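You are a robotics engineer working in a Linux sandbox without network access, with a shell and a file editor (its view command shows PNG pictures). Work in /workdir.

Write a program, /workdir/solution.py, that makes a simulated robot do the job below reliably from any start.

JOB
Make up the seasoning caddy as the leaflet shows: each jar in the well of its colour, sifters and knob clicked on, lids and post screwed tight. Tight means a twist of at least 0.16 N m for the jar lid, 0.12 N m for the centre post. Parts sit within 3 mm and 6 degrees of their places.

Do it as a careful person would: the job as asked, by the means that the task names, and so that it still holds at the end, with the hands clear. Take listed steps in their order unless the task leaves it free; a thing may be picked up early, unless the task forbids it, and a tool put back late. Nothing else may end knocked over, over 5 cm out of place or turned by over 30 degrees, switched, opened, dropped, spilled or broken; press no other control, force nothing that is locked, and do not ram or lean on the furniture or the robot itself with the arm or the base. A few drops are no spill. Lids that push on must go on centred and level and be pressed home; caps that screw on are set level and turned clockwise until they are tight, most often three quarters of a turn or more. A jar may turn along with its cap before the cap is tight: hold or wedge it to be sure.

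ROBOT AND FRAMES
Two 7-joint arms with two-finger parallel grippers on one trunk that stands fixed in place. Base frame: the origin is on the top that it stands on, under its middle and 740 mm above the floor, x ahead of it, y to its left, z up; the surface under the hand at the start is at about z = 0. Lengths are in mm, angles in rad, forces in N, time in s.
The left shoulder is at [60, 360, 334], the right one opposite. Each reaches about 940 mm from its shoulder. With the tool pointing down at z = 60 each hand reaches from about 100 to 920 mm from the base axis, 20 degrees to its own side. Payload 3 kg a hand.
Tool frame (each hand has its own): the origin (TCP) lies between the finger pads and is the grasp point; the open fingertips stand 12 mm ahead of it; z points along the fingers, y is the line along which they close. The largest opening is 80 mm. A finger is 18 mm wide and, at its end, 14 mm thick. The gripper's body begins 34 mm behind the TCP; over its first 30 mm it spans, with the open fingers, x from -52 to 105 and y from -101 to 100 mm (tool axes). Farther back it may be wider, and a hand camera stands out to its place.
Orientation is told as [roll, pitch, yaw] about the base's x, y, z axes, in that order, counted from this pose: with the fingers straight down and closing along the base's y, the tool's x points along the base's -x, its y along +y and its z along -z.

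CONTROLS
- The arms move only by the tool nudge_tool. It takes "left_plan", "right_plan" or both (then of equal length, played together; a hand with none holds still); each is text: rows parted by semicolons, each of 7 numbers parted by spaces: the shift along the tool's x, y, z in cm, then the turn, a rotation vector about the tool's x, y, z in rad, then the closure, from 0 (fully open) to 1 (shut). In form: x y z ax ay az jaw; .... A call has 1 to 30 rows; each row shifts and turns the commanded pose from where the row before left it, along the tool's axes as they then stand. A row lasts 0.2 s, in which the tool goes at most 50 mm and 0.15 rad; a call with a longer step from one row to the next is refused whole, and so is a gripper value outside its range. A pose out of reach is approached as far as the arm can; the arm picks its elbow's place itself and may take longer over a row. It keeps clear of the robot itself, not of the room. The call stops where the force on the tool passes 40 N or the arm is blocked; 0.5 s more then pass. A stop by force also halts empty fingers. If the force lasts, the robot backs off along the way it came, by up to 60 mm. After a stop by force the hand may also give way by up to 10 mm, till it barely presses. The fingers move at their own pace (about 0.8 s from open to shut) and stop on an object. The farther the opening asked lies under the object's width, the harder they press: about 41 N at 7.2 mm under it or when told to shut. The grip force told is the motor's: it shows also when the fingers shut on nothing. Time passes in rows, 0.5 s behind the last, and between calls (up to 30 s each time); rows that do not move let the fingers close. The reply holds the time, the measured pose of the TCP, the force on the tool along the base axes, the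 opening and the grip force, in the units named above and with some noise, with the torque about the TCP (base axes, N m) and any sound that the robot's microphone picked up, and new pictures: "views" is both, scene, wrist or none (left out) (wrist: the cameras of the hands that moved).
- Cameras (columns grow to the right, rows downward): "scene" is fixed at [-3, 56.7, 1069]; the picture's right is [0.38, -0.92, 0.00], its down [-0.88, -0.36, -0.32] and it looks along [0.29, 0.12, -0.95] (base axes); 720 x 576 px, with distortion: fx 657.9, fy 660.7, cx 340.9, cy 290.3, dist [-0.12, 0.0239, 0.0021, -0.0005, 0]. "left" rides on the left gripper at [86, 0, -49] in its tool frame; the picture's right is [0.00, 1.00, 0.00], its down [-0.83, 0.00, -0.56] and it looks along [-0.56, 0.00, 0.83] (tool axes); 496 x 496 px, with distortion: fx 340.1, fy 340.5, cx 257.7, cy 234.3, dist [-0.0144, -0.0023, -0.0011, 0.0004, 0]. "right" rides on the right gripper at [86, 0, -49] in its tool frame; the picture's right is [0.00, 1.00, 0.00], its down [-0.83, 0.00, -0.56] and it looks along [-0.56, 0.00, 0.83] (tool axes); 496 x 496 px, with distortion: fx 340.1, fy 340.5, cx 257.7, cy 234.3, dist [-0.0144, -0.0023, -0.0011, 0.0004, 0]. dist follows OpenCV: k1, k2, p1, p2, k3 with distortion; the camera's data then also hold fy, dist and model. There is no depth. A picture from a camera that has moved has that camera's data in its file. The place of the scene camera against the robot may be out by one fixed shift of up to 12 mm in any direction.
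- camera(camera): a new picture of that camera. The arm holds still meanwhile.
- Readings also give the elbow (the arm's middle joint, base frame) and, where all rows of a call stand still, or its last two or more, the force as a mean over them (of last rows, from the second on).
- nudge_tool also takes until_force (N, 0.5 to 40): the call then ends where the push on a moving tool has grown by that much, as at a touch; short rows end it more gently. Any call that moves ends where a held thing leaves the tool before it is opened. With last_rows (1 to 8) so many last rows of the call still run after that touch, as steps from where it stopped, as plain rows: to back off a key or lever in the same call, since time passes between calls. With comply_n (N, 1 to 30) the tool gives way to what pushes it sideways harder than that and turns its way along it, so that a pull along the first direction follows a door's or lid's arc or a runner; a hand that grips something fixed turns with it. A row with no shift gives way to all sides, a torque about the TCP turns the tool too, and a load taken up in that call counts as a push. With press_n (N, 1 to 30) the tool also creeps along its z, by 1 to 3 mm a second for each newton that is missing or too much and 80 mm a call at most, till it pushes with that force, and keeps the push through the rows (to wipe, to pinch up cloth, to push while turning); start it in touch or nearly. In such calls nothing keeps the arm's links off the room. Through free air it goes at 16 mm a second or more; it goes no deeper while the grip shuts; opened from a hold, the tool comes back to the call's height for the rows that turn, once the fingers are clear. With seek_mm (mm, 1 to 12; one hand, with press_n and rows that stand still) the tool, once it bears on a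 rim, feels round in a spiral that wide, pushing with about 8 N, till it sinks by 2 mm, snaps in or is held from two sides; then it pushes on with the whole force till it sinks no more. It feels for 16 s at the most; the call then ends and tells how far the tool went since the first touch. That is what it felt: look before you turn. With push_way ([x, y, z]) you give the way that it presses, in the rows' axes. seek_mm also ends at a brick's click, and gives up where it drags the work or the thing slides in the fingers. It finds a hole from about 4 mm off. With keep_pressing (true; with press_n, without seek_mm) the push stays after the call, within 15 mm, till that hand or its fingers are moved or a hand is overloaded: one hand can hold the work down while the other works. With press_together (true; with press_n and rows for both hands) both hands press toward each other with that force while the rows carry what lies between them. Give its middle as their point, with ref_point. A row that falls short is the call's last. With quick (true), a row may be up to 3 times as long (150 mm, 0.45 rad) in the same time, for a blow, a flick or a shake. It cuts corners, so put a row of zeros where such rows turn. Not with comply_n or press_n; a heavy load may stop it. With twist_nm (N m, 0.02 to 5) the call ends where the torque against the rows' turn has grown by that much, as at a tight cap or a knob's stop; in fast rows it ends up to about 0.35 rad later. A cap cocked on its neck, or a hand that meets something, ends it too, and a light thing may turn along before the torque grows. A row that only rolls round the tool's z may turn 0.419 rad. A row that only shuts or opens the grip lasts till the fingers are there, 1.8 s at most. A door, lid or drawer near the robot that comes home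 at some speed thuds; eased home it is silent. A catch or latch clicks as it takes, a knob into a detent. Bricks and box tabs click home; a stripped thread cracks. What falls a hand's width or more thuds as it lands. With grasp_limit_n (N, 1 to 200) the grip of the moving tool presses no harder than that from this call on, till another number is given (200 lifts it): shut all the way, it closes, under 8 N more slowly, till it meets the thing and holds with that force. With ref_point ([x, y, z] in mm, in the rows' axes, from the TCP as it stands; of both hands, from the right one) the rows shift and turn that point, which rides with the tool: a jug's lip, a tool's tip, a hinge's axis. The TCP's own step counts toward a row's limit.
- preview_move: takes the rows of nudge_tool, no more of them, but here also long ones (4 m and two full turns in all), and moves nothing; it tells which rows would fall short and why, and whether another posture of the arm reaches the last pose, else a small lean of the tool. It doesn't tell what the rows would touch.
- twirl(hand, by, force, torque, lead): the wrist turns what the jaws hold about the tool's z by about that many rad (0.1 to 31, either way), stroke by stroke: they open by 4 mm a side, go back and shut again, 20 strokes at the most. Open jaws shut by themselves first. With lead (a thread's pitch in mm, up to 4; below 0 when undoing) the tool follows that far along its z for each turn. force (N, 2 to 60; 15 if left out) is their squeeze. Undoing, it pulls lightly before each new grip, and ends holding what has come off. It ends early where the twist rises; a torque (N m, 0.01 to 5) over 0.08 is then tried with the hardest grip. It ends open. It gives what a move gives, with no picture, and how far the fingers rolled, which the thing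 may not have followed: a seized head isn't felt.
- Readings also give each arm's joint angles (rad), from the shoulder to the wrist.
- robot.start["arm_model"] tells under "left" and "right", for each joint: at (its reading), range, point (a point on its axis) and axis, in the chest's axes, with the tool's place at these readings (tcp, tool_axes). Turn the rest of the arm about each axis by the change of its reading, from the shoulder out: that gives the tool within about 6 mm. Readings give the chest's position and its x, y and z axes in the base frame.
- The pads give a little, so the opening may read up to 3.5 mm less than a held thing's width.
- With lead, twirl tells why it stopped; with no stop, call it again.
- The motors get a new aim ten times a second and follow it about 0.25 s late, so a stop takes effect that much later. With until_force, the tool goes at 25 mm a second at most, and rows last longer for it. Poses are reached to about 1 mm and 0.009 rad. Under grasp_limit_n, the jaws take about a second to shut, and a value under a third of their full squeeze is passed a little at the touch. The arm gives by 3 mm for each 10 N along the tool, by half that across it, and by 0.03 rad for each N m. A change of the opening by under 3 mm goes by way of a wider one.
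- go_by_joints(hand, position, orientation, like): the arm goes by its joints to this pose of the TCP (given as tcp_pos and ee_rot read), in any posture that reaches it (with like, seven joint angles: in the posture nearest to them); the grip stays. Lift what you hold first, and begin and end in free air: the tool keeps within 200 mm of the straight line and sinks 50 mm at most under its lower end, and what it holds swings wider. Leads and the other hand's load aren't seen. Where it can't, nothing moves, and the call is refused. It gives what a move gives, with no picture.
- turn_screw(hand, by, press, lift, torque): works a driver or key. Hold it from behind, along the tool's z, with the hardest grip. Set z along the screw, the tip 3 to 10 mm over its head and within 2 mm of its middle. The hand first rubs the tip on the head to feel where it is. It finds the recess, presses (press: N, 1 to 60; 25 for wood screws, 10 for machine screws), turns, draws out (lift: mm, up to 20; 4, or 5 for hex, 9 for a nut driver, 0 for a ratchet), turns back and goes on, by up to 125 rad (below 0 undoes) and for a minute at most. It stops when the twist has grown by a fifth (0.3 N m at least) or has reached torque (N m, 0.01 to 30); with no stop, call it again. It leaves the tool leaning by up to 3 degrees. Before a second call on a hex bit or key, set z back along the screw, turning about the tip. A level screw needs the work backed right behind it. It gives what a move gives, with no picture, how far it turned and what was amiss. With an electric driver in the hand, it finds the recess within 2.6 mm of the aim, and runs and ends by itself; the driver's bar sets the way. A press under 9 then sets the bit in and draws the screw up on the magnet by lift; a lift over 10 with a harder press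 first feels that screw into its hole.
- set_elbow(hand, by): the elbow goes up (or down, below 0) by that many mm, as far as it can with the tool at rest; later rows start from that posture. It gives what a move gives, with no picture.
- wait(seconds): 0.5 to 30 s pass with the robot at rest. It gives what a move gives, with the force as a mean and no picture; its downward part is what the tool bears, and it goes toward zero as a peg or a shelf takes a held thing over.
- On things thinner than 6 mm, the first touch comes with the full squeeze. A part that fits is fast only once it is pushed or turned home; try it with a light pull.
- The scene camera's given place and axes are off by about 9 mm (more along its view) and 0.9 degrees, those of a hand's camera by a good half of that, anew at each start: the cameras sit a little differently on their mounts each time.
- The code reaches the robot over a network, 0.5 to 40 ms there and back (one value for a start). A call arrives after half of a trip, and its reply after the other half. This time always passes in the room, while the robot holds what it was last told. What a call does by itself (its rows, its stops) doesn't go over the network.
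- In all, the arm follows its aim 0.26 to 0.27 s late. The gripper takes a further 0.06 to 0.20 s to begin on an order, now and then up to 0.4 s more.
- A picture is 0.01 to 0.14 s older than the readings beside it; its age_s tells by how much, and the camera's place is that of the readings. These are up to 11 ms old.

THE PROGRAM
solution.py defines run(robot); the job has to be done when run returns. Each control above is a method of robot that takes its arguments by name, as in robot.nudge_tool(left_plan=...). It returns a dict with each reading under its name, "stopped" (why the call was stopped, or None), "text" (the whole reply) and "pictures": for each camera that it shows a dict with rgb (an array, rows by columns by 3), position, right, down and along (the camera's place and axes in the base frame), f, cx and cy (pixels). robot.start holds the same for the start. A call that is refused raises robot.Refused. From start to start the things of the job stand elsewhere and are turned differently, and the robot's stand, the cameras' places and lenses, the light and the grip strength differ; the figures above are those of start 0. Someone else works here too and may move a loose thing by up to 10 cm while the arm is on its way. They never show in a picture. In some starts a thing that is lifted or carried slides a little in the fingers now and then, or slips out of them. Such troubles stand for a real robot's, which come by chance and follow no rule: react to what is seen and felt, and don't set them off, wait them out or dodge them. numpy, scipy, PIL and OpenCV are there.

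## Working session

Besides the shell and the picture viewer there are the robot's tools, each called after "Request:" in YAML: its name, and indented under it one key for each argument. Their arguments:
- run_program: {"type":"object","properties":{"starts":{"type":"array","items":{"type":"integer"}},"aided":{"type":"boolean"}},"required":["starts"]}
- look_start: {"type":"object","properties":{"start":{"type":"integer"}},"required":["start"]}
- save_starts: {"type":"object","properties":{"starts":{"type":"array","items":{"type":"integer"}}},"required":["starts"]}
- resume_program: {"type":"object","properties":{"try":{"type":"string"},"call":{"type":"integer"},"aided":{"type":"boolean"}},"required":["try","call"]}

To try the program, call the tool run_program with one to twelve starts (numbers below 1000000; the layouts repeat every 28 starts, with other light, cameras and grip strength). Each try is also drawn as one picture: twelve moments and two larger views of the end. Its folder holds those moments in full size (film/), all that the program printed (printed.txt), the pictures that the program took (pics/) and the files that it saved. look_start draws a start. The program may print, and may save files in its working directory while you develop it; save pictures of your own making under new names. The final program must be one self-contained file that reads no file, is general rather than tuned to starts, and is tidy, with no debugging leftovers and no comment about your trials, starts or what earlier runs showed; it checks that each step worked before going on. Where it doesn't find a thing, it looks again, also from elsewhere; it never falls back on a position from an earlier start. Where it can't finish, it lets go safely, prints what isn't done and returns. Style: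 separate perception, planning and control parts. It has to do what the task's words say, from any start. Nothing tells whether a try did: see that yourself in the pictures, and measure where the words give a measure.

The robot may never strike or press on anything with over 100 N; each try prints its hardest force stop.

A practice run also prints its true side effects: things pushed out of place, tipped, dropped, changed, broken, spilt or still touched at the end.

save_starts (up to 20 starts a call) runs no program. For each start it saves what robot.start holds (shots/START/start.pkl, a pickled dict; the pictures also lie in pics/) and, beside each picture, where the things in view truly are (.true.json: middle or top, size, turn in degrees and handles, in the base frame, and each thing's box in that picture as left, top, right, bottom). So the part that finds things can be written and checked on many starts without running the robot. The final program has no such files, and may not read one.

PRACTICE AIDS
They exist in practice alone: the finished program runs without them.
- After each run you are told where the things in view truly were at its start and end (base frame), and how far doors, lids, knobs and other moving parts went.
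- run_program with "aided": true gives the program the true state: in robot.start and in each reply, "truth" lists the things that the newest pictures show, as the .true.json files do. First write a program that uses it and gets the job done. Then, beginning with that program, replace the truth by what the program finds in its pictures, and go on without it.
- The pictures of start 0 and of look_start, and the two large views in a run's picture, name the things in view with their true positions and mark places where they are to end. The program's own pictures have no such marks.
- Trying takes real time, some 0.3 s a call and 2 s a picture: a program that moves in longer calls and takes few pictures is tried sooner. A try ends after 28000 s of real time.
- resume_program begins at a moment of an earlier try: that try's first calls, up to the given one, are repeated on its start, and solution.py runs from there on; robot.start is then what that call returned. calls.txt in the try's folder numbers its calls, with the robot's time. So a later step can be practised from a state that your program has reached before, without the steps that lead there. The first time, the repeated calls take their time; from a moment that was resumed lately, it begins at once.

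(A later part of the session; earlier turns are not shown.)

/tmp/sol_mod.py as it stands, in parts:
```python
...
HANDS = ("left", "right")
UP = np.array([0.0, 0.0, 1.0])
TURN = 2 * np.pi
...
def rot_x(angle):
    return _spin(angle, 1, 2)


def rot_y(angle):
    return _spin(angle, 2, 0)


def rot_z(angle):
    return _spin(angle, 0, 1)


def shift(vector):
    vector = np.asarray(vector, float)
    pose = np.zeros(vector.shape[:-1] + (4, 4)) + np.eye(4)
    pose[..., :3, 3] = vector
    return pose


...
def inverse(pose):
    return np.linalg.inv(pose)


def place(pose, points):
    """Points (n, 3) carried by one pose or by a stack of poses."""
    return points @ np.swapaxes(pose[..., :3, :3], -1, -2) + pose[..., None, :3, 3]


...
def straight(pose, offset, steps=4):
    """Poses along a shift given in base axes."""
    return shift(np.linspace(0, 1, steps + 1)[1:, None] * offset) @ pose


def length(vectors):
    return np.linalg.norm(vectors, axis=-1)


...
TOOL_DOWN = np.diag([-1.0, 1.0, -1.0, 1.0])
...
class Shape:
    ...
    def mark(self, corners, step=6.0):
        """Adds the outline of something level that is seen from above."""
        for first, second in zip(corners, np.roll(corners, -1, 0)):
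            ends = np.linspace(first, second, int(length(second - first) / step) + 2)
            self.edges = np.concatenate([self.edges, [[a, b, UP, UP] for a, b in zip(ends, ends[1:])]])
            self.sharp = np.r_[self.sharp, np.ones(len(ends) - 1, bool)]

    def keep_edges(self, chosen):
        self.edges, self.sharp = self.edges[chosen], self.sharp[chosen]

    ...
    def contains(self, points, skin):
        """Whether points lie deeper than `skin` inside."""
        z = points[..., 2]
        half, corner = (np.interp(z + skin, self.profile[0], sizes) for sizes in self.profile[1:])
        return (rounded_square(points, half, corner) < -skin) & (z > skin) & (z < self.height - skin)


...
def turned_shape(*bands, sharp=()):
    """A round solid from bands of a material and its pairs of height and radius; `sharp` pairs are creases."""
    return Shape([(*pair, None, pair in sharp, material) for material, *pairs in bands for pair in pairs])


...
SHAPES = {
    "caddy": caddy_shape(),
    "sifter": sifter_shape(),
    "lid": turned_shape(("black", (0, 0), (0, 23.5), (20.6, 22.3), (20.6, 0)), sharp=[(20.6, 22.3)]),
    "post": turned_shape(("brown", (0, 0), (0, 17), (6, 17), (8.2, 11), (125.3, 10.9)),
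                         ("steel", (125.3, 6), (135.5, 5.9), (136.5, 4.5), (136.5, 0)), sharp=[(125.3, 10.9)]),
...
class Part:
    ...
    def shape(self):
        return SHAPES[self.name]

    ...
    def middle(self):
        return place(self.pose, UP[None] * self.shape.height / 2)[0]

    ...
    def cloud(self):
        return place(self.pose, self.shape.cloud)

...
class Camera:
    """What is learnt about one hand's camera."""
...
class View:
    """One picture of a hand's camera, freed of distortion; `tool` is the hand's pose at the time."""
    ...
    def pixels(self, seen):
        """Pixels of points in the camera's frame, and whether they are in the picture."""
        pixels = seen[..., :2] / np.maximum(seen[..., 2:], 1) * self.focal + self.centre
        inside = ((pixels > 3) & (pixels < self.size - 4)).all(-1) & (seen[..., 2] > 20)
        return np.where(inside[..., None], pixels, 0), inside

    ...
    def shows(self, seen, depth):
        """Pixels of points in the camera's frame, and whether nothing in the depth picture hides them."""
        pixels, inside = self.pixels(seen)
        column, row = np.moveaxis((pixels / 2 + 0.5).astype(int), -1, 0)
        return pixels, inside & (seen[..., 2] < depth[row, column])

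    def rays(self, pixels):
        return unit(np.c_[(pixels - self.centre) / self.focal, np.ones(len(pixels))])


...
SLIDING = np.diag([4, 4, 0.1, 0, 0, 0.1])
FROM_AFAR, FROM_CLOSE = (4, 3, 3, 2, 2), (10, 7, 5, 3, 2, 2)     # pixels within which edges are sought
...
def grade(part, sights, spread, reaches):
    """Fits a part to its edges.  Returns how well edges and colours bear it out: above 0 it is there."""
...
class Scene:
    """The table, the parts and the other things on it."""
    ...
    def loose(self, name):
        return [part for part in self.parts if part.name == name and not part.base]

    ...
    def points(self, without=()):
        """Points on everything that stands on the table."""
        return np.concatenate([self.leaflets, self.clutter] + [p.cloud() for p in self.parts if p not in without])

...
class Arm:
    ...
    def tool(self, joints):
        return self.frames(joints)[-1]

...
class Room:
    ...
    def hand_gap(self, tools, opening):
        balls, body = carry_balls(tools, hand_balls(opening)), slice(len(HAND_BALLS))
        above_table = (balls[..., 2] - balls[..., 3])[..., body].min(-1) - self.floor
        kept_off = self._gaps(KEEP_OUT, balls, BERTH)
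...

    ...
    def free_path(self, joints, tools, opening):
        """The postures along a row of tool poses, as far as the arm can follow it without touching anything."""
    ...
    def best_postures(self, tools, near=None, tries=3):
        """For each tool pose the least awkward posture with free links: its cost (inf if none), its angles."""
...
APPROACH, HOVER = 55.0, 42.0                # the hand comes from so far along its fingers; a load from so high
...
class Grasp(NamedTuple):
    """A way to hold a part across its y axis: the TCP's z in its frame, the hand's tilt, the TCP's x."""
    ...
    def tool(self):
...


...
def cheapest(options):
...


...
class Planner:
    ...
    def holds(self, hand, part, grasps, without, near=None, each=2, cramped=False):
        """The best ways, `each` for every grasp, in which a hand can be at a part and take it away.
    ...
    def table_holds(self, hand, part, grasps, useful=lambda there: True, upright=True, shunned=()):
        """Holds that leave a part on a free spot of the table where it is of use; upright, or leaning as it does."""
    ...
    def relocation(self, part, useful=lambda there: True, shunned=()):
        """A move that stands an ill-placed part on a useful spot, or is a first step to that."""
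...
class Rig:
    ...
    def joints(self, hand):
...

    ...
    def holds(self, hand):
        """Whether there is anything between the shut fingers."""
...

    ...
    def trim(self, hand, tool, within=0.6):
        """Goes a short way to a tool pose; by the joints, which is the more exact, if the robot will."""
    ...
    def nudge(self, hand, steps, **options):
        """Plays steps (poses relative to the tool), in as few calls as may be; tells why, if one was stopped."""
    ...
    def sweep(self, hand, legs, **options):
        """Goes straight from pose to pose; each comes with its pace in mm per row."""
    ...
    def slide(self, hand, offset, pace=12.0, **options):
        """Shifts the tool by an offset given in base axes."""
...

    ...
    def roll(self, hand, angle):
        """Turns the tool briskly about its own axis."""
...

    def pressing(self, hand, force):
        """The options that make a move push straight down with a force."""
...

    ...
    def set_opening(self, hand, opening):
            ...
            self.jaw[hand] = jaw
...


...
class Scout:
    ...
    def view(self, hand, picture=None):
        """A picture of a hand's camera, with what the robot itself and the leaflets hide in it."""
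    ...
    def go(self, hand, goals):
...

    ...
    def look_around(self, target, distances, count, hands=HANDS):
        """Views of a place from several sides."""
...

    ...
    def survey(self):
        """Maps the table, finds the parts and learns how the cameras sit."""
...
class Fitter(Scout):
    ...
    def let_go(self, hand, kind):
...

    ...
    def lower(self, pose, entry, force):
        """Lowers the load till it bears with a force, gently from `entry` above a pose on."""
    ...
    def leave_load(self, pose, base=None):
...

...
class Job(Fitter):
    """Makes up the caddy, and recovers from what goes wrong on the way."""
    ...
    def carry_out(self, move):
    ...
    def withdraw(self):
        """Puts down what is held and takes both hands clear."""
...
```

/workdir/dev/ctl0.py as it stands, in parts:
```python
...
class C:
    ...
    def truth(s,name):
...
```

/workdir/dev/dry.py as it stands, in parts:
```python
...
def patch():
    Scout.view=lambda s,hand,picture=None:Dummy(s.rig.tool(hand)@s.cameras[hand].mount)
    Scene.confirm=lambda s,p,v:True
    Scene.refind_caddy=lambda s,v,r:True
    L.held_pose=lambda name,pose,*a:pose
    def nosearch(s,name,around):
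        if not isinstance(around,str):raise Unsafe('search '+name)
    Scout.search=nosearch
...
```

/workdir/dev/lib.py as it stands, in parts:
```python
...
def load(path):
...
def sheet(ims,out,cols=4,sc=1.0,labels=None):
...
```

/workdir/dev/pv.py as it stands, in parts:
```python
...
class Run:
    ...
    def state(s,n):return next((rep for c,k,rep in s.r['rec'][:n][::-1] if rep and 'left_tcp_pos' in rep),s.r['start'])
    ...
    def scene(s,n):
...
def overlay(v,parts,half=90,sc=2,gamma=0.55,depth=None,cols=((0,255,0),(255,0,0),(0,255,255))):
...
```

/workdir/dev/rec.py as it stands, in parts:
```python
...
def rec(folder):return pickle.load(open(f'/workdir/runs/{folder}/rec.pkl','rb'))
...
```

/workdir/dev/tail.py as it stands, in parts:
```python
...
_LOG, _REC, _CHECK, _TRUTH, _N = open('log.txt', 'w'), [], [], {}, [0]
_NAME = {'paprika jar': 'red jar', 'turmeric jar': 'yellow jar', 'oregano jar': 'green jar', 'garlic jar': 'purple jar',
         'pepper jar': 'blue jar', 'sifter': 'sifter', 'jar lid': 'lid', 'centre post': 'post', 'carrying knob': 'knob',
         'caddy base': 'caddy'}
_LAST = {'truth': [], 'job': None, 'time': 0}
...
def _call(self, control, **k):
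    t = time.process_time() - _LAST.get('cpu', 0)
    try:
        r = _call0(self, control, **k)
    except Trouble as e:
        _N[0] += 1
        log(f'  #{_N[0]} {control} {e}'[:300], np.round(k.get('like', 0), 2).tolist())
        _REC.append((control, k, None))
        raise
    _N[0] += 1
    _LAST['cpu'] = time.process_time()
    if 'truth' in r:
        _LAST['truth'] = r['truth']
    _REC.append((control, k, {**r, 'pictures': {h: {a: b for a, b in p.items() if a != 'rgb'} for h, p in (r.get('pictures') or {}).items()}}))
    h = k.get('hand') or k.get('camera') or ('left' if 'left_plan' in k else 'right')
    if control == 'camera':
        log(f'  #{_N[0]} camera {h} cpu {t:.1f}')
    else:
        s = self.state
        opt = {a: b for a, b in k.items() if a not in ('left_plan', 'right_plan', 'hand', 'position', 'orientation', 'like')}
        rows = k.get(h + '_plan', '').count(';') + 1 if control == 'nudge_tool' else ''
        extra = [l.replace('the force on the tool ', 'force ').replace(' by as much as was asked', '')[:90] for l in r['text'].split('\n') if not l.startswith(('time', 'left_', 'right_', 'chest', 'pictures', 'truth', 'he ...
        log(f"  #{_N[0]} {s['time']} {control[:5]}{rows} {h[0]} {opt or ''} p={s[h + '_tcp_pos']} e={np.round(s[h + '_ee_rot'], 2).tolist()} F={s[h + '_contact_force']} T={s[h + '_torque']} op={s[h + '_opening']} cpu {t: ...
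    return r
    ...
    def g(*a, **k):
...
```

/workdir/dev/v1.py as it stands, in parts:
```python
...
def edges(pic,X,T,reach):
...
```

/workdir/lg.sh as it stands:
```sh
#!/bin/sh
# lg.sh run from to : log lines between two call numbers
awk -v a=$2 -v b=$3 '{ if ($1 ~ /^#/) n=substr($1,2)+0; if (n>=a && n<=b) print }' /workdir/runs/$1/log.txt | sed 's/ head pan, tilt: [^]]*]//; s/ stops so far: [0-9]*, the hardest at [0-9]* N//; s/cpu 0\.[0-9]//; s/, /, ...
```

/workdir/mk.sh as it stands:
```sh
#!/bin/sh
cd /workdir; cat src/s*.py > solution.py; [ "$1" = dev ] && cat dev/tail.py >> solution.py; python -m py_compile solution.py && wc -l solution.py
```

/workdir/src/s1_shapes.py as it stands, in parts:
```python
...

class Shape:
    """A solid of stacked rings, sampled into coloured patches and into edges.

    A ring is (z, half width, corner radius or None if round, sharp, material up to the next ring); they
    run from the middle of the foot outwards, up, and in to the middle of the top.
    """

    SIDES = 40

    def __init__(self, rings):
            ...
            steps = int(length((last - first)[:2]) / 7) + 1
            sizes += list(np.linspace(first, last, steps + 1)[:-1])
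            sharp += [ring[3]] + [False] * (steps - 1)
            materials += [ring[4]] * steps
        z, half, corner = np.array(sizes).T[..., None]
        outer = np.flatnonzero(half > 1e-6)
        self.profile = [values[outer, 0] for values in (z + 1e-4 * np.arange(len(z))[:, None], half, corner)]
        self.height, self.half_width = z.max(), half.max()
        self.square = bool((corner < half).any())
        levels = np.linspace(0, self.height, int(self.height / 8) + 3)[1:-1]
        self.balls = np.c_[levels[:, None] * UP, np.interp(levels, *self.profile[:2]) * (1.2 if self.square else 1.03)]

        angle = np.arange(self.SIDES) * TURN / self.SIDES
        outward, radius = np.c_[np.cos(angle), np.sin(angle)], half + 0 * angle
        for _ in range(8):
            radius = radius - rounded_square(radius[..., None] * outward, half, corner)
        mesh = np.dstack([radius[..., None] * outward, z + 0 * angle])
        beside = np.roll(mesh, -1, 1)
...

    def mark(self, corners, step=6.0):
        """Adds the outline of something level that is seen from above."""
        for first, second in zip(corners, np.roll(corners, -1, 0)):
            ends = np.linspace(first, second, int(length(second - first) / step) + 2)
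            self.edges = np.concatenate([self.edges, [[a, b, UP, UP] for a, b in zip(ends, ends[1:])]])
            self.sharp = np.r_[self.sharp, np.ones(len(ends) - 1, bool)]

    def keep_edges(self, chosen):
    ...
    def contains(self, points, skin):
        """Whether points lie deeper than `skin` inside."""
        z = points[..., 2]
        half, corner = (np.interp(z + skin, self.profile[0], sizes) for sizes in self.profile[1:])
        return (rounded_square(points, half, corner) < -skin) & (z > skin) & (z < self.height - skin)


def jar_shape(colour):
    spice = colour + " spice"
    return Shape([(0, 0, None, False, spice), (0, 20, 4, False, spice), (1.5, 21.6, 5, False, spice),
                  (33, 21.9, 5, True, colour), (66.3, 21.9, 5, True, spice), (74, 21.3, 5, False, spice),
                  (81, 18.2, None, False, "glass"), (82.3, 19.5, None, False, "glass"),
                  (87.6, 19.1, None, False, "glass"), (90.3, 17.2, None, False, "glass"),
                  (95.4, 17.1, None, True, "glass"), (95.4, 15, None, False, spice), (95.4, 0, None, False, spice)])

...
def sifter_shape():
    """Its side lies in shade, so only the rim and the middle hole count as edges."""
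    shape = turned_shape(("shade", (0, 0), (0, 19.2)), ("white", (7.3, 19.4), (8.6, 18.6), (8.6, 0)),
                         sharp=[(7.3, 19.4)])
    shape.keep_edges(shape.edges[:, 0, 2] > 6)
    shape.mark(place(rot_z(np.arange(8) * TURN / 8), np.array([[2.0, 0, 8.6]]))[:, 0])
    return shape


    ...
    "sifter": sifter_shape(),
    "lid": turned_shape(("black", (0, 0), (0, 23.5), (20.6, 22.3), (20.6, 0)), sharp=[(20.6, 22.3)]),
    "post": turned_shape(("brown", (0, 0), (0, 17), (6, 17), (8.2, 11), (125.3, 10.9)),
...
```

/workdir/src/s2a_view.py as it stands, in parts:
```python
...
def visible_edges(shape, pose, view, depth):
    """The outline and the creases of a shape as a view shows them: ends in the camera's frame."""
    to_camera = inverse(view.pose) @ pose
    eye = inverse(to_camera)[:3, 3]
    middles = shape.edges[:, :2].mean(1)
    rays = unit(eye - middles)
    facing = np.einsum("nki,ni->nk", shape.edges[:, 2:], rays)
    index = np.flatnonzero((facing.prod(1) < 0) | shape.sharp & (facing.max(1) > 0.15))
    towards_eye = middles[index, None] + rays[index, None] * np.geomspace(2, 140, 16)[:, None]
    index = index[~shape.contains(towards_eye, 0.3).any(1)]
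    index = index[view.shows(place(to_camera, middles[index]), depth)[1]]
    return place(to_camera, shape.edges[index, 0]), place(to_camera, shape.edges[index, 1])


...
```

```bash
cd /workdir; grep -n refused runs/031_start40/log.txt | cut -c1-60; ./lg.sh 031_start40 190 194 150; cat > dev/cfg.py <<'E'
resume=('031_start40',192)
def main(g,robot):
    globals().update({k:v for k,v in g.items() if k!='main'})
    job=Job(robot);job.survey();rig,scene,pl=job.rig,job.scene,job.planner
    def true(part):
        c=[t for t in _LAST['truth'] if _NAME.get(t['name'])==part.name]
        return min(c,key=lambda t:length(part.middle-t['centre']))
    def near(name,xy):return min(scene.loose(name),key=lambda p:length(p.middle[:2]-xy))
    hand='right'
    for part in (near('lid',[415,-291]),near('sifter',[289,-289])):
        home=part.middle.copy()
        for tilt,along,force in [(0,'x',6),(.3,'x',6),(.45,'x',6),(.6,'x',6),(.8,'x',6),(.45,'y',6),(.6,'y',6),(.8,'y',6),(.8,'x',14),(.8,'x',2.5)]:
            try:
                room=pl.room(hand,[part]);best=None
                yaws=np.arange(16)*TURN/16
                tools=shift(np.r_[part.middle[:2],part.cloud()[:,2].max()+5])@rot_z(yaws)@rot_y(tilt)@TOOL_DOWN@shift(-np.array([-9*np.sign(tilt),0,12]))
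                ways=(rot_z(yaws))[:,:3,0 if along=='x' else 1]
                if along=='y':ways=ways*np.sign(ways@(home-part.middle+[1e-3,1e-3,0]))[:,None]
                c,q=room.best_postures(tools,rig.joints(hand));c=c+9*(room.hand_gap(tools,0)<5)+9*(room.hand_gap(shift(ways*25)@tools,0)<5)-ways@(home-part.middle)/8
                i=c.argmin();tool,way=tools[i],ways[i]
                back=room.free_path(q[i],straight(tool,-APPROACH*tool[:3,2]),0)
                rig.set_opening(hand,0);job.go(hand,[back[-1]]);job.view(hand);a=np.array(true(part)['centre'])
                rig.sweep(hand,[(tool,5)],until_force=5);rig.trim(hand,tool,1.0)
                rig.slide(hand,-12*UP,1.5,until_force=3);z0=rig.tool(hand)[2,3]
                rig.nudge(hand,[np.eye(4)]*3,**rig.pressing(hand,force))
                try:rig.slide(hand,way*15,2,**rig.pressing(hand,force))
                except Trouble as e:print(e)
                F=rig.state[hand+'_contact_force'];z1=rig.tool(hand)[2,3]
                rig.slide(hand,-APPROACH*rig.tool(hand)[:3,2],8);job.view(hand);b=np.array(true(part)['centre'])
                print(part.name,tilt,along,force,'moved',round((b-a)@way),'of 15; aside',round((b-a)@np.cross(UP,way)),'z',round(z0-tool[2,3],1),round(z1-z0,1),'F',F)
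                part.pose=shift(np.r_[(b-part.middle)[:2],0])@part.pose
            except Exception as e:print('ERR',tilt,along,repr(e))
    rig.set_opening(hand,60)
    Scene.confirm=lambda *a:True
    g['held_pose']=lambda name,pose,*a:pose
    for part in (near('sifter',[289,-289]),near('lid',[415,-291])):
        try:
            part.pose=shift(part.middle)@rot_x(np.pi)@shift(-UP*part.shape.height/2)
            move=pl.relocation(part);job.carry_out(move)
            vs=job.look_around(part.middle,(160,220),3)+job.look_around(part.middle,(300,),2)+job.look_around(part.middle,(450,),1)
            print(part.name,'flipped',true(part),'call',_N[0])
            part.pose=shift(part.middle)@rot_x(np.pi)@shift(-UP*part.shape.height/2)
        except Exception as e:
            print('ERR',repr(e));traceback.print_exc()
    try:
        part=near('lid',[223,-75])
        picks=[h for hd in HANDS for h in pl.holds(hd,part,[Grasp(10,0.8),Grasp(10,-0.8),Grasp(15,0.8),Grasp(15,-.8),Grasp(15,1.0),Grasp(15,-1.0)],[part])]
        pick=cheapest(picks);hd=pick.hand
        lying=Part('lid',shift([0,0,23.2])@rot_y(np.pi/2)@shift(-UP*10.3));lying.pose=shift(np.r_[part.middle[:2],0])@lying.pose
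        job.pick(part,pick)
        puts=pl.table_holds(hd,lying,[pick.grasp],upright=False)
        pose=puts[job.go(hd,[h.hover for h in puts])].pose
        job.lower(pose,4,4);job.leave_load(pose);job.let_go(hd,'lid')
        vs=job.look_around(part.middle,(160,220),3)+job.look_around(part.middle,(300,),2)
        print('lying',true(part),part.middle,'call',_N[0])
    except Exception as e:
        print('ERR',repr(e));traceback.print_exc()
    job.withdraw()
E
./mk.sh dev
```

```text
323:  #244 go_by_joints go_by_joints was refused: it found n
438:  #331 go_by_joints go_by_joints was refused: it found n
  #190 392.5 nudge22 l {'until_force': 6} p=[385.3,182.2,79.8] e=[0,0.21,-0.68] F=[0.1,0.9,0.9] T=[0.02,-0.02,-0.01] op=43.5  stopped in row 19 (left 
LOWERED to [ 0.  -0.5  0.2]
  #191 393.5 nudge1 l  p=[385.3,182.2,79.8] e=[0,0.21,-0.68] F=[-1.0,0.2,0] T=[0.01,0.03,0] op=58.6 
  #192 395.1 nudge5 l  p=[393.2,175.0,133.1] e=[0,0.21,-0.68] F=[-0.5,0,0.1] T=[-0.06,0.02,-0.01] op=58.6 
ADVANCE sifter at call 192
MOVE sifter left from [367.9  20.1  12.4] to seat [385.2 182.8  99. ] cost 2.4
  #193 398.3 nudge1 l  p=[393.1,174.9,132.9] e=[0,0.21,-0.68] F=[-0.1,0.4,0.6] T=[0.01,-0.03,-0.02] op=52.6 cpu 2.3
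  #194 399.8 go_by l  p=[367.8,20.0,147.2] e=[0,0.0,-0.66] F=[-0.5,0.1,-0.3] T=[-0.01,0.02,-0.01] op=52.6 
2813 solution.py
```

Request:
resume_program:
  try: "031_start40"
  call: 192
  aided: true

```text
start 40: the program ran to its end; ended at 849 s after 291 calls; force stops 1, the hardest at 40 N; side effects: none; picture: runs/036_start40/film.png
truly, at the start (base frame, mm): caddy base middle [329.0, 228.0, 20.0], turned -93.0 degrees; paprika jar middle [410.0, 643.0, 56.0], turned 91.0 degrees; garlic jar middle [398.0, 472.0, 56.0], turned 68.0 degrees; pepper jar middle [257.0, 410.0, 56.0], turned -179.0 degrees; sifter middle [368.0, 20.0, 13.0], turned 155.0 degrees; jar lid middle [136.0, 71.0, 11.0], turned 126.0 degrees; sifter middle [344.0, -65.0, 13.0], turned -55.0 degrees; jar lid middle [224.0, -74.0, 19.0], turned -91.0 degrees; sifter middle [486.0, -52.0, 5.0], turned 50.0 degrees; jar lid middle [416.0, -290.0, 11.0], turned -171.0 degrees; sifter middle [289.0, -288.0, 5.0], turned 117.0 degrees; jar lid middle [141.0, -79.0, 11.0], turned 103.0 degrees; sifter middle [198.0, -296.0, 5.0], turned -108.0 degrees; jar lid middle [60.0, -152.0, 11.0], turned 164.0 degrees; centre post middle [391.0, 551.0, 77.0], turned 153.0 degrees; carrying knob middle [214.0, 671.0, 23.0], turned -169.0 degrees
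truly, at the end (base frame, mm): caddy base middle [329.0, 228.0, 20.0], turned -93.0 degrees; turmeric jar middle [304.0, 161.0, 58.0], turned -111.0 degrees; oregano jar middle [385.0, 182.0, 58.0], turned 142.0 degrees; garlic jar middle [389.0, 266.0, 58.0], turned 123.0 degrees; pepper jar middle [311.0, 297.0, 58.0], turned -166.0 degrees; sifter middle [368.0, 20.0, 13.0], turned 155.0 degrees; jar lid middle [136.0, 71.0, 11.0], turned 126.0 degrees; sifter middle [344.0, -65.0, 13.0], turned -55.0 degrees; jar lid middle [252.0, -152.0, 19.0], turned -73.0 degrees; sifter middle [486.0, -52.0, 5.0], turned 50.0 degrees; jar lid middle [371.0, -200.0, 19.0], turned -24.0 degrees; sifter middle [125.0, -672.0, 5.0], turned -12.0 degrees; jar lid middle [141.0, -79.0, 11.0], turned 103.0 degrees; sifter middle [198.0, -296.0, 5.0], turned -108.0 degrees; jar lid middle [60.0, -152.0, 11.0], turned 164.0 degrees; centre post middle [391.0, 551.0, 77.0], turned 153.0 degrees
lid 0 x 6 moved 4 of 15; aside -1 z -4.3 0.0 F [0.5, 0.1, -0.3]
lid 0.3 x 6 moved 12 of 15; aside -1 z -4.2 -0.2 F [-1.5, -2.3, 7.6]
lid 0.45 x 6 moved 12 of 15; aside -1 z -4.3 -0.1 F [-0.5, -1.6, 4.1]
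lid 0.6 x 6 moved 13 of 15; aside 1 z -4.5 0.0 F [-0.7, 0.2, 4.1]
lid 0.8 x 6 moved 4 of 15; aside -1 z -4.3 -0.3 F [0.4, -1.4, 6.3]
lid 0.45 y 6 moved 10 of 15; aside -1 z -4.3 -0.1 F [1.5, 0.7, 6.4]
lid 0.6 y 6 moved 12 of 15; aside 1 z -4.5 -0.4 F [0.5, 1.7, 4.0]
lid 0.8 y 6 moved 3 of 15; aside 0 z -4.6 0.0 F [1.0, 0.4, 6.3]
lid 0.8 x 14 moved 13 of 15; aside 0 z -4.7 0.0 F [0.9, -2.9, 14.3]
lid 0.8 x 2.5 moved 3 of 15; aside 0 z -4.6 0.0 F [0.3, 0.0, 0.3]
ERR 0 x IndexError('index -1 is out of bounds for axis 0 with size 0')
sifter 0.3 x 6 moved 6 of 15; aside 0 z -4.5 0.1 F [-1.2, -1.4, 5.9]
sifter 0.45 x 6 moved 8 of 15; aside 1 z -4.3 -0.1 F [-1.6, -0.2, 4.5]
sifter 0.6 x 6 moved 10 of 15; aside 1 z -4.3 -0.2 F [0.0, -1.6, 5.0]
sifter 0.8 x 6 moved 4 of 15; aside 0 z -4.2 -0.3 F [-0.1, -1.5, 4.7]
sifter 0.45 y 6 moved 9 of 15; aside 1 z -4.3 -0.3 F [0.6, 2.1, 4.4]
sifter 0.6 y 6 moved 10 of 15; aside -1 z -4.5 -0.1 F [2.1, 0.4, 6.8]
sifter 0.8 y 6 moved 3 of 15; aside 0 z -4.4 -0.1 F [0.3, 0.1, 5.5]
sifter 0.8 x 14 moved 11 of 15; aside 0 z -4.2 -0.3 F [-3.7, -1.9, 13.5]
sifter 0.8 x 2.5 moved 2 of 15; aside 0 z -4.5 -0.1 F [0.0, 0.5, 1.1]
sifter flipped {'name': 'sifter', 'centre': [125.0, -672.0, 5.0], 'size': [39.0, 39.0, 9.0], 'yaw': -12.0, 'tilt': 180, 'foot_top_z': [0.0, 9.0]} call 423
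lid flipped {'name': 'jar lid', 'centre': [371.0, -200.0, 19.0], 'size': [47.0, 47.0, 21.0], 'yaw': -24.0, 'tilt': 180, 'foot_top_z': [8.0, 29.0]} call 465
ERR Trouble('there is no way for the left arm')
Traceback (most recent call last):
  File "<string>", line 52, in main
  File "solution.py", line 2205, in go
    return self.travel(hand, goals)
           ~~~~~~~~~~~^^^^^^^^^^^^^
  File "solution.py", line 2195, in travel
    raise Trouble(f"there is no way for the {hand} arm")
<run_path>.Trouble: there is no way for the left arm
t 848.5 calls 483 cpu 28
```

```bash
cd /workdir; export OMP_NUM_THREADS=1 OPENBLAS_NUM_THREADS=1; : > dev/cfg.py; ./lg.sh 036_start40 193 208 200 | sed 's/,.push_way[^}]*//'; grep -n "stopped" runs/036_start40/log.txt | grep -v "force changed" | cut -c1-260;  ./lg.sh 036_start40 466 483 150; cat > dev/t1.py <<'E'
from dev.pv import *
print(open('/workdir/dev/rec.py').read()[:900])
E
python -m dev.t1; ls runs/036_start40/pics | tail -22 | tr '\n' ' '; grep camera runs/036_start40/log.txt | wc -l;  ls runs/036_start40/pics/*.png | wc -l
```

```text
  #193 393.0 nudge1 r  p=[119.8,-694.7,469.6] e=[0,0,-1.39] F=[-0.5,-0.9,0.4] T=[-0.03,0.01,-0.02] op=0.0 
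  #194 395.6 go_by l  p=[421.6,535.0,303.5] e=[0.02,0.1,0.37] F=[0,-0.1,0.6] T=[0.03,0,-0.03] op=58.4 
  #195 398.0 go_by l  p=[118.9,694.9,469.8] e=[0,0.0,1.4] F=[-0.3,0.6,-0.3] T=[0.03,0,0.0] op=58.4 
  #196 400.1 go_by r  p=[387.5,-573.1,309.8] e=[-0.01,0,-0.29] F=[0.3,-0.3,-0.2] T=[0.02,-0.02,0.03] op=0.0 
  #197 401.8 go_by r  p=[416.6,-289.9,162.9] e=[-0.01,0,0.78] F=[-0.4,0.8,-1.0] T=[-0.02,0.01,0.03] op=0.0 
  #198 403.0 go_by r  p=[416.3,-290.1,91.9] e=[0,0.0,0.78] F=[1.0,-0.4,-1.1] T=[0.02,-0.01,0] op=0.0 
  #199 camera right 
  #200 405.9 nudge11 r {'until_force': 5} p=[416.8,-290.0,38.8] e=[0,0.0,0.78] F=[-0.2,1.3,0.4] T=[-0.01,-0.01,0] op=0.0 
  #201 406.7 go_by r  p=[416.0,-289.9,38.0] e=[0,0.0,0.78] F=[0.5,-0.5,-0.5] T=[-0.02,0.01,0.02] op=0.0 
  #202 408.3 nudge9 r {'until_force': 3} p=[416.1,-290.2,33.3] e=[0,0.0,0.78] F=[0,0.4,1.0] T=[-0.01,-0.06,0.01] op=0.0  stopped in row 5 (right hand): force changed; the commanded pose now lies on th
  #203 409.5 nudge3 r {'press_n': 6} p=[416.1,-290.1,33.2] e=[0,0.0,0.78] F=[-0.9,-0.6,6.3] T=[0,0.0,-0.02] op=0.0 
  #204 410.9 nudge8 r {'press_n': 6} p=[420.5,-286.5,33.3] e=[0,0.0,0.78] F=[0.5,0.1,-0.3] T=[-0.01,-0.02,0.01] op=5.1  stopped in row 5 (righ
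  #205 412.9 nudge7 r  p=[419.9,-287.2,87.5] e=[0,0.0,0.78] F=[0,0.2,-0.7] T=[-0.03,-0.01,-0.02] op=0.3 
  #206 camera right 
  #207 414.4 go_by r  p=[428.1,-280.5,92.1] e=[0,0.3,0.78] F=[-0.4,-0.4,0.3] T=[0,0.0,0] op=0.3 
  #208 camera right 
12:  #204 410.9 nudge8 r {'press_n': 6, 'push_way': [-0.0, -0.0009999998333333417, 0.9999995000000417]} p=[420.5, -286.5, 33.3] e=[0.0, 0.0, 0.78] F=[0.5, 0.1, -0.3] T=[-0.01, -0.02, 0.01] op=5.1 cpu 0.0 stopped in row 5 (right hand): force passed its limit at
  #466 818.9 go_by l  p=[339.2,-176.6,180.5] e=[-0.21,0.28,-2.15] F=[0,0.5,0.7] T=[-0.04,0.01,-0.01] op=60.7 cpu 2.1
  #467 821.0 go_by l  p=[242.0,-109.2,62.1] e=[0,0.8,-1.1] F=[0,-0.1,0.1] T=[0.02,-0.01,-0.03] op=60.7 
  #468 camera left 
  #469 824.9 nudge16 l {'until_force': 5} p=[223.5,-74.4,23.7] e=[0,0.8,-1.1] F=[-0.2,-0.2,-0.5] T=[0,0.02,0.02] op=60.7 
  #470 826.6 nudge1 l  p=[223.6,-74.4,23.6] e=[0,0.8,-1.1] F=[-0.5,-0.3,0.1] T=[0.02,0.05,0.03] op=45.8 
  #471 camera left 
  #472 828.1 nudge4 l  p=[223.1,-74.2,65.0] e=[0,0.8,-1.1] F=[0.2,0.3,-0.8] T=[0,0.01,-0.01] op=45.8 
  #473 831.6 go_by l  p=[251.5,-151.7,170.6] e=[0,0.8,-0.78] F=[-0.6,0.5,-0.7] T=[0,0.02,-0.01] op=45.8 cpu 2.2
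  #474 832.6 go_by l  p=[251.9,-152.6,66.4] e=[0,0.8,-0.79] F=[0.2,-0.2,0.7] T=[-0.02,0.02,0] op=45.8 
  #475 camera left 
  #476 833.7 go_by l  p=[252.1,-151.7,35.3] e=[0,0.8,-0.78] F=[0.9,0.4,-0.4] T=[-0.02,-0.02,0] op=45.8 
  #477 836.5 nudge16 l {'until_force': 4} p=[252.0,-152.4,23.5] e=[0,0.8,-0.78] F=[-0.1,0.1,-0.7] T=[0.02,-0.01,-0.02] op=45.8  stopped in row 11 (lef
LOWERED to [-0.1 -0.3 -0.1]
  #478 837.7 nudge1 l  p=[252.0,-152.4,23.5] e=[0,0.8,-0.78] F=[-0.3,-0.3,0.5] T=[0,-0.03,0.01] op=60.7 
  #479 839.2 nudge5 l  p=[279.9,-178.0,62.0] e=[0,0.8,-0.78] F=[-0.2,0.3,0] T=[0.02,0,-0.02] op=60.7 
  #480 840.8 go_by l  p=[279.5,-177.8,167.0] e=[0,0.8,-0.78] F=[-0.2,0.4,-0.2] T=[-0.02,-0.04,0.03] op=60.7 
  #481 843.6 go_by l  p=[568.2,186.0,321.3] e=[-0.04,0.53,-0.08] F=[-0.1,0.4,-0.4] T=[0.04,0.01,0.02] op=60.7 
  #482 846.5 go_by l  p=[445.2,585.0,427.1] e=[-0.03,0.26,0.66] F=[0,-0.8,-0.4] T=[0.04,0,-0.01] op=60.7 
  #483 848.5 go_by l  p=[118.9,694.9,469.8] e=[0,0,1.4] F=[-0.3,0.6,-0.4] T=[0.01,0.03,0.02] op=60.7 
from dev.p0 import *
def rec(folder):return pickle.load(open(f'/workdir/runs/{folder}/rec.pkl','rb'))
def truth0(r):
    T=[]
    for rep in [r['start']]+[x[2] for x in r['rec'] if x[2]]:
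        for t in rep.get('truth',[]):
            if t['name'] in NAME and not any(u['name']==t['name'] and length(np.array(u['centre'])-t['centre'])<5 for u in T):T.append(t)
    return T
def restore(job,st,sums):
    s=job.scene
    s.parts=[Part(n,p) for n,p,_ in st['parts']]
    for p,(_,_,b) in zip(s.parts,st['parts']):p.base=None if b is None else s.parts[b]
    s.leaflets,s.clutter,s.walls,s.near_walls=st['leaflets'],st['clutter'],st['walls'],st['near_walls']
    s.table.sums=sums;s.floor=s.table.heights()
    for h,c in job.cameras.items():c.mount,c.error,c.cast=st['cams'][h]
if __name__=='__main__':
  for f in sys.argv[1:]:
    r=rec(f.split('/')[-1]);T=truth0(r);out=[]
    for n,pose,_ in r['c
490_left.json 490_left.png 496_left.json 496_left.png 502_left.json 502_left.png 504_left.json 504_left.png 506_left.json 506_left.png 508_left.json 508_left.png 510_left.json 510_left.png 512_left.json 512_left.png 516_left.json 516_left.png 519_left.json 519_left.png 523_left.json 523_left.png 63
63
```

```bash
cd /workdir; export OMP_NUM_THREADS=1 OPENBLAS_NUM_THREADS=1; cat > dev/t1.py <<'E'
from dev.pv import *
R=Run('036_start40');ims=[];lab=[]
for n in R.file:
    v=R.view(n)
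    for name in ('sifter','lid'):
      for t in R.truth(n,name):
        if t['tilt']>60 or n+192 in(357,363,379,383):
            p=Part(name,shift(t['centre'])@shift(-UP*SHAPES[name].height/2));s=place(inverse(v.pose),p.middle[None])
            if v.pixels(s)[1][0] and length(s)<(500 if t['tilt']>60 else 170):
                c=v.pixels(s)[0][0];w=int(340*70/length(s)[0])
                im=cv2.getRectSubPix(np.uint8(255*(v.rgb/255.)**.8),(w,w),(float(c[0]),float(c[1])));ims.append(cv2.resize(im,(240,240),interpolation=cv2.INTER_CUBIC));lab.append(f"{n} {t['tilt']} {length(s)[0]:.0f}")
sheet(ims[:30],'/tmp/a.jpg',6,1,lab)
E
python -m dev.t1
```

```text
(no output)
```

View /tmp/a.jpg

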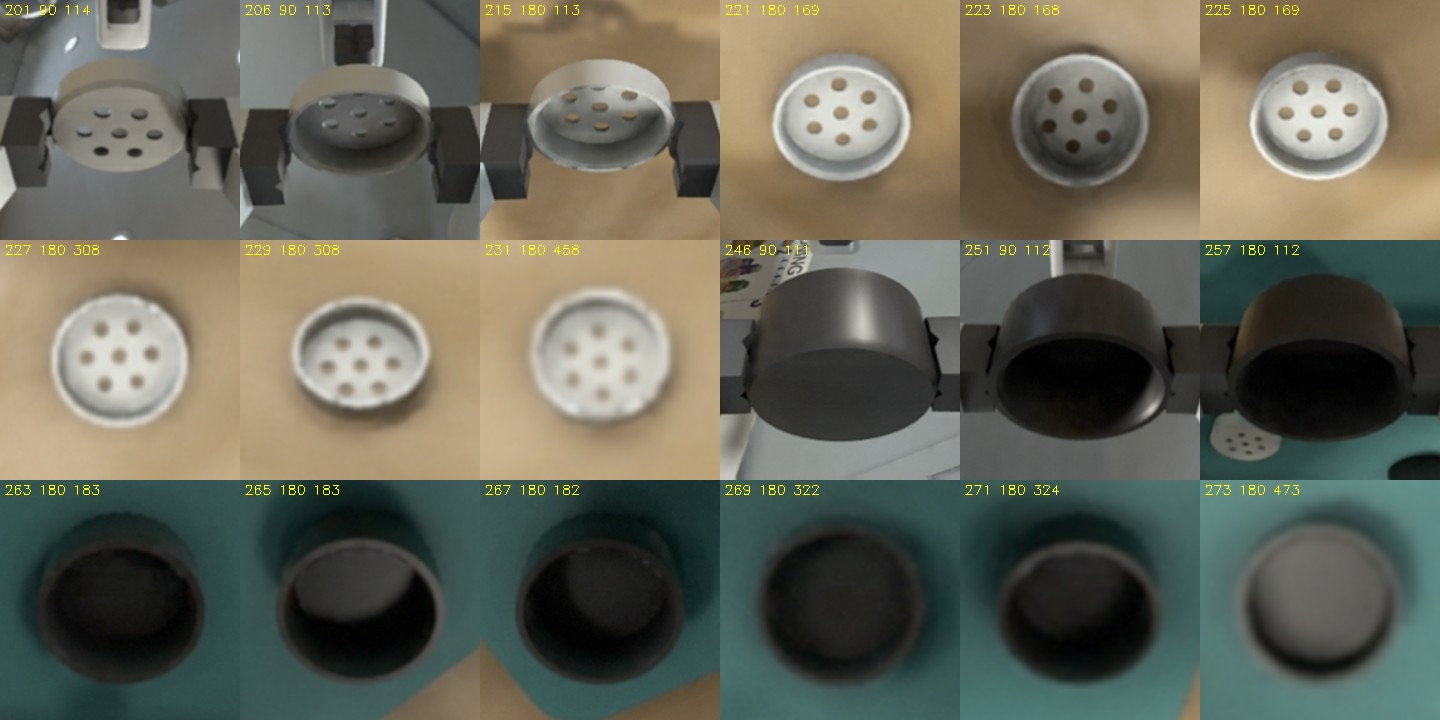

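```bash
cd /workdir; export OMP_NUM_THREADS=1 OPENBLAS_NUM_THREADS=1; cp -r src src_bak_036; cat > dev/e1.py <<'E'
from dev.ed import sub
sub('s1_shapes','''        self.square = bool((corner < half).any())
''','''        self.square, self.bore = bool((corner < half).any()), 0.0
''')
sub('s1_shapes','''    def mark(self, corners, step=6.0):
        """Adds the outline of something level that is seen from above."""
        for first, second in zip(corners, np.roll(corners, -1, 0)):
            ends = np.linspace(first, second, int(length(second - first) / step) + 2)
            self.edges = np.concatenate([self.edges, [[a, b, UP, UP] for a, b in zip(ends, ends[1:])]])
            self.sharp = np.r_[self.sharp, np.ones(len(ends) - 1, bool)]
''','''    def mark(self, corners, side=UP):
        """Adds the outline of something level that is seen from one side, above or below."""
        for first, second in zip(corners, np.roll(corners, -1, 0)):
            ends = np.linspace(first, second, int(length(second - first) / 6) + 2)
            self.edges = np.concatenate([self.edges, [[a, b, side, side] for a, b in zip(ends, ends[1:])]])
            self.sharp = np.r_[self.sharp, np.ones(len(ends) - 1, bool)]

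    def hollow_out(self, bore, *circles):
        """Opens the foot to a radius; the circles (height, radius) are what shows through it."""
        self.bore = bore + 0.1
        for height, radius in ((0, bore), *circles):
            self.mark(circle(height, radius), -UP)
''')
sub('s1_shapes','''(z > skin) & (z < self.height - skin)

''','''(z > skin) & (z < self.height - skin)

    def hides(self, points, rays):
        """Whether the shape itself is in the way of rays that leave these points on it."""
        solid = self.contains(points[:, None] + rays[:, None] * np.geomspace(2, 140, 16)[:, None], 0.3).any(1)
        at_foot = points - rays * points[:, 2:] / np.minimum(rays[:, 2:], -1e-6)
        in_hollow = (rays[:, 2] < 0) & (length(points[:, :2]) < self.bore)
        return np.where(in_hollow, length(at_foot[:, :2]) > self.bore, solid)

''')
sub('s1_shapes','''class Shape:
''','''def circle(height, radius):
    corners = int(1.6 * radius) + 5
    return place(rot_z(np.arange(corners) * TURN / corners), np.array([[radius, 0, height]]))[:, 0]


class Shape:
''')
sub('s1_shapes','''    """Its side lies in shade, so only the rim and the middle hole count as edges."""
    shape = turned_shape(("shade", (0, 0), (0, 19.2)), ("white", (7.3, 19.4), (8.6, 18.6), (8.6, 0)),
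                         sharp=[(7.3, 19.4)])
    shape.keep_edges(shape.edges[:, 0, 2] > 6)
    shape.mark(place(rot_z(np.arange(8) * TURN / 8), np.array([[2.0, 0, 8.6]]))[:, 0])
    return shape
''','''    """Its side lies in shade, so only the rims and the middle hole count as edges."""
    shape = turned_shape(("white", (0, 0)), ("shade", (0, 19.2)), ("white", (7.3, 19.4), (8.6, 18.6), (8.6, 0)),
                         sharp=[(7.3, 19.4)])
    shape.keep_edges(shape.edges[:, 0, 2] > 6)
    shape.mark(circle(8.6, 2))
    shape.mark(circle(0, 19.2), -UP)
    shape.hollow_out(17.4, (7.2, 2))
    return shape


def lid_shape():
    shape = turned_shape(("black", (0, 0), (0, 23.5), (20.6, 22.3), (20.6, 0)), sharp=[(0, 23.5), (20.6, 22.3)])
    shape.hollow_out(21.2, (18.6, 20))
    return shape
''')
sub('s1_shapes','''turned_shape(("black", (0, 0), (0, 23.5), (20.6, 22.3), (20.6, 0)), sharp=[(20.6, 22.3)]),''','lid_shape(),')
sub('s2a_view','''    towards_eye = middles[index, None] + rays[index, None] * np.geomspace(2, 140, 16)[:, None]
    index = index[~shape.contains(towards_eye, 0.3).any(1)]
''','''    index = index[~shape.hides(middles[index], rays[index])]
''')
E
python -m dev.e1; cat > dev/caps.py <<'E'
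# close views of loose caps with truth -> /tmp/caps.pkl
from dev.pv import *
out=[]
for f in [os.path.basename(f) for f in sorted(glob.glob('/workdir/runs/03[1-9]*')) if 'start47' not in f]:
    try:R=Run(f)
    except Exception as e:print(f,e);continue
    for n in R.file:
        h=R.hand(n);eye=(R.tool(n)@R.cams[h].mount)[:3,3];op=R.state(n)[h+'_opening']
        C=[(name,t) for name in('lid','sifter') for t in R.truth(n,name) if t['centre'][2]<25 and 135<length(eye-t['centre'])<(200 if t['tilt']<90 else 335) and (t['tilt']<3 or t['tilt']>177)]
        if not C:continue
        v=R.view(n)
        for name,t in C:
            s=place(inverse(v.pose),np.array([t['centre']]));px,ok=v.pixels(s)
            if ok[0] and abs(px[0]-248).max()<150 and v.shows(s,v.fixed_depth)[1][0]:out.append((f,n,name,t,v))
    print(f,len(out),flush=True)
up=[o for o in out if o[3]['tilt']<90];out=[o for o in out if o[3]['tilt']>90]+[up[i] for i in np.random.default_rng(0).permutation(len(up))[:170]]
pickle.dump([(f,n,name,t,dict(v.__dict__,camera=(v.camera.mount,v.camera.error,v.camera.cast))) for f,n,name,t,v in out],open('/tmp/caps.pkl','wb'))
E
python -m dev.caps | tail -1; cat > dev/t1.py <<'E'
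from dev.pv import *
D=[]
for f,n,name,t,d in pickle.load(open('/tmp/caps.pkl','rb')):
    v=View.__new__(View);v.__dict__.update(d);v.camera=Camera(*d['camera']);D.append((f,n,name,t,v))
def pose(name,t,flip):return shift(np.array(t['centre'])-[0,0,.6])@rot_x(np.pi*flip)@shift(-UP*SHAPES[name].height/2)
if __name__=='__main__':
  rows=[];ims=[]
  for f,n,name,t,v in D:
    P=[Part(name,pose(name,t,k)) for k in (0,1)];g=[grade(p,[(v,v.fixed_depth)],SLIDING,FROM_CLOSE) for p in P]
    rows.append((name=='lid',t['tilt']>90,length(v.pose[:3,3]-t['centre']),*g))
    if t['tilt']>90 and rows[-1][2]<200:ims.append(overlay(v,[P[1]],60,2))
  A=np.array(rows,float)
  for k in (0,1):
    for inv in (0,1):
        a=A[(A[:,0]==k)&(A[:,1]==inv)];d=a[:,4]-a[:,3]
        print(['sifter','lid'][k],'inv' if inv else 'up',len(a),'true grade',np.percentile(a[:,3+inv],[0,10,50,90]),'inv-up',np.percentile(d,[0,5,50,95,100]), np.c_[a[:,2],d].round(2).tolist() if inv else '')
  sheet(ims[::-1][:12],'/tmp/a.jpg',6)
E
python -m dev.t1
```

```text
036_start40 297
sifter up 81 true grade [0.1  0.57 0.67 0.73] inv-up [-0.46 -0.43 -0.33 -0.23 -0.18] 
sifter inv 5 true grade [-0.    0.11  0.35  0.46] inv-up [-0.06 -0.06 -0.04  0.06  0.08] [[169.21, -0.04], [168.18, -0.05], [168.91, -0.06], [308.39, -0.03], [307.83, 0.08]]
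lid up 89 true grade [0.31 0.49 0.6  0.67] inv-up [-0.55 -0.48 -0.41 -0.31 -0.3 ] 
lid inv 33 true grade [0.16 0.21 0.38 0.58] inv-up [-0.12 -0.07  0.14  0.27  0.28] [[241.99, 0.01], [217.77, 0.1], [144.49, 0.26], [145.46, 0.12], [143.05, 0.25], [227.48, 0.13], [227.76, -0.01], [143.82, 0.17], [143.9, 0.17], [142.91, 0.25], [227.42, 0.13], [228.16, -0.01], [143.63, 0.13], [143.53, 0.15], [226.84, -0.09], [228.92, 0.17], [144.75, 0.14], [143.61, 0.14], [227.72, -0.06], [228.66, 0.28], [328.39, -0.12], [144.61, 0.19], [142.82, 0.19], [228.4, 0.15], [227.46, -0.06], [144.43, 0.15], [143.93, 0.14], [142.84, 0.16], [182.87, 0.11], [183.14, 0.28], [182.23, 0.19], [322.3, -0.04], [323.54, -0.0]]
```

View /tmp/a.jpg

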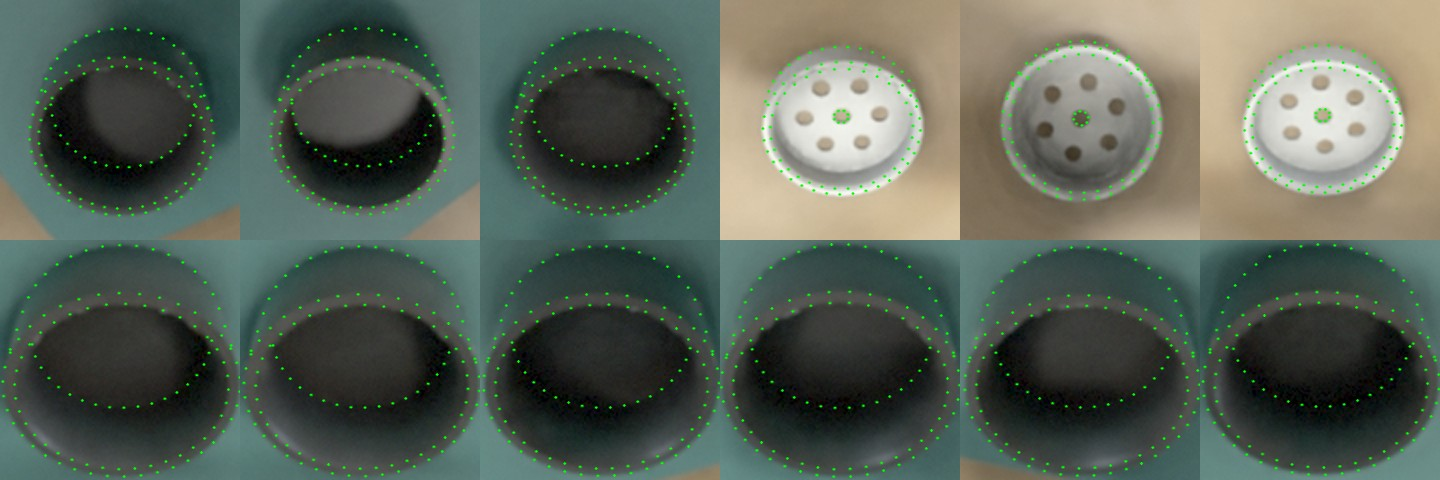

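```bash
cd /workdir; export OMP_NUM_THREADS=1 OPENBLAS_NUM_THREADS=1; cat > dev/t2.py <<'E'
from dev.t1 import *
def lid(b,*c):
    s=turned_shape(("black", (0, 0), (0, 23.5), (20.6, 22.3), (20.6, 0)), sharp=[(0, 23.5), (20.6, 22.3)]);s.hollow_out(b,*c);return s
def sif(b,*c,side=True):
    shape = turned_shape(("white", (0, 0)), ("shade", (0, 19.2)), ("white", (7.3, 19.4), (8.6, 18.6), (8.6, 0)),sharp=[(7.3, 19.4)])
    shape.keep_edges(shape.edges[:, 0, 2] > 6);shape.mark(circle(8.6, 2));shape.mark(circle(0, 19.2), -UP)
    shape.hollow_out(b,*c)
    if not side:shape.keep_edges(~((shape.edges[:,0,2]==0)&(length(shape.edges[:,0,:2])<18.5)))
    return shape
def test(name,shape,lab):
    SHAPES[name]=shape;rows=[]
    for f,n,nm,t,v in D:
        if nm!=name:continue
        P=[Part(name,pose(name,t,k)) for k in (0,1)];g=[grade(p,[(v,v.fixed_depth)],SLIDING,FROM_CLOSE) for p in P]
        rows.append((t['tilt']>90,length(v.pose[:3,3]-t['centre']),*g))
    A=np.array(rows,float);d=A[:,3]-A[:,2];i=A[:,0]>0
    print(name,lab,'up max',np.percentile(d[~i],[50,100]),'inv close',np.percentile(d[i&(A[:,1]<200)],[0,50]),'inv far',np.percentile(d[i&(A[:,1]>200)],[0,50]),'grade',np.percentile(A[i&(A[:,1]<200),3],[0,50]),flush=True)
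for a in [(21.2,),(20.8,),(20.4,),(20.8,(18.6,16.8)),(20.8,(17,16.8)),(20.8,(18.6,16))]:test('lid',lid(*a),a)
for a in [(17.8,(7.2,2)),(18,(7.2,2),(7.2,17)),(17.6,(7.2,2),(7.2,17.4)),(17.6,(7,2),(7,16.5))]:
    test('sifter',sif(*a),a);test('sifter',sif(*a,side=False),(a,'no inner rim'))
E
python -m dev.t2
```

```text
lid (21.2,) up max [-0.35 -0.19] inv close [0.13 0.2 ] inv far [-0.13  0.  ] grade [0.21 0.37]
lid (20.8,) up max [-0.34 -0.2 ] inv close [0.11 0.18] inv far [-0.13  0.02] grade [0.22 0.32]
lid (20.4,) up max [-0.36 -0.21] inv close [0.02 0.09] inv far [-0.14  0.01] grade [0.12 0.23]
lid (20.8, (18.6, 16.8)) up max [-0.4  -0.29] inv close [0.06 0.11] inv far [-0.18 -0.03] grade [0.17 0.26]
lid (20.8, (17, 16.8)) up max [-0.4  -0.29] inv close [0.06 0.12] inv far [-0.19 -0.04] grade [0.16 0.26]
lid (20.8, (18.6, 16)) up max [-0.4  -0.29] inv close [0.07 0.12] inv far [-0.18 -0.03] grade [0.16 0.27]
sifter (17.8, (7.2, 2)) up max [-0.33 -0.11] inv close [-0.09 -0.05] inv far [-0.02  0.04] grade [-0.04  0.4 ]
sifter ((17.8, (7.2, 2)), 'no inner rim') up max [-0.1   0.02] inv close [-0.08  0.01] inv far [0.02 0.08] grade [-0.03  0.45]
sifter (18, (7.2, 2), (7.2, 17)) up max [-0.42 -0.17] inv close [-0.16 -0.05] inv far [-0.03  0.04] grade [-0.11  0.38]
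sifter ((18, (7.2, 2), (7.2, 17)), 'no inner rim') up max [-0.3  -0.15] inv close [-0.17 -0.  ] inv far [-0.    0.07] grade [-0.12  0.43]
sifter (17.6, (7.2, 2), (7.2, 17.4)) up max [-0.41 -0.25] inv close [-0.16 -0.03] inv far [-0.02  0.05] grade [-0.11  0.4 ]
sifter ((17.6, (7.2, 2), (7.2, 17.4)), 'no inner rim') up max [-0.28 -0.16] inv close [-0.19  0.01] inv far [0.03 0.09] grade [-0.14  0.44]
sifter (17.6, (7, 2), (7, 16.5)) up max [-0.41 -0.24] inv close [-0.16 -0.12] inv far [-0.04  0.01] grade [-0.11  0.34]
sifter ((17.6, (7, 2), (7, 16.5)), 'no inner rim') up max [-0.29 -0.15] inv close [-0.21 -0.1 ] inv far [-0.01  0.05] grade [-0.16  0.33]
```

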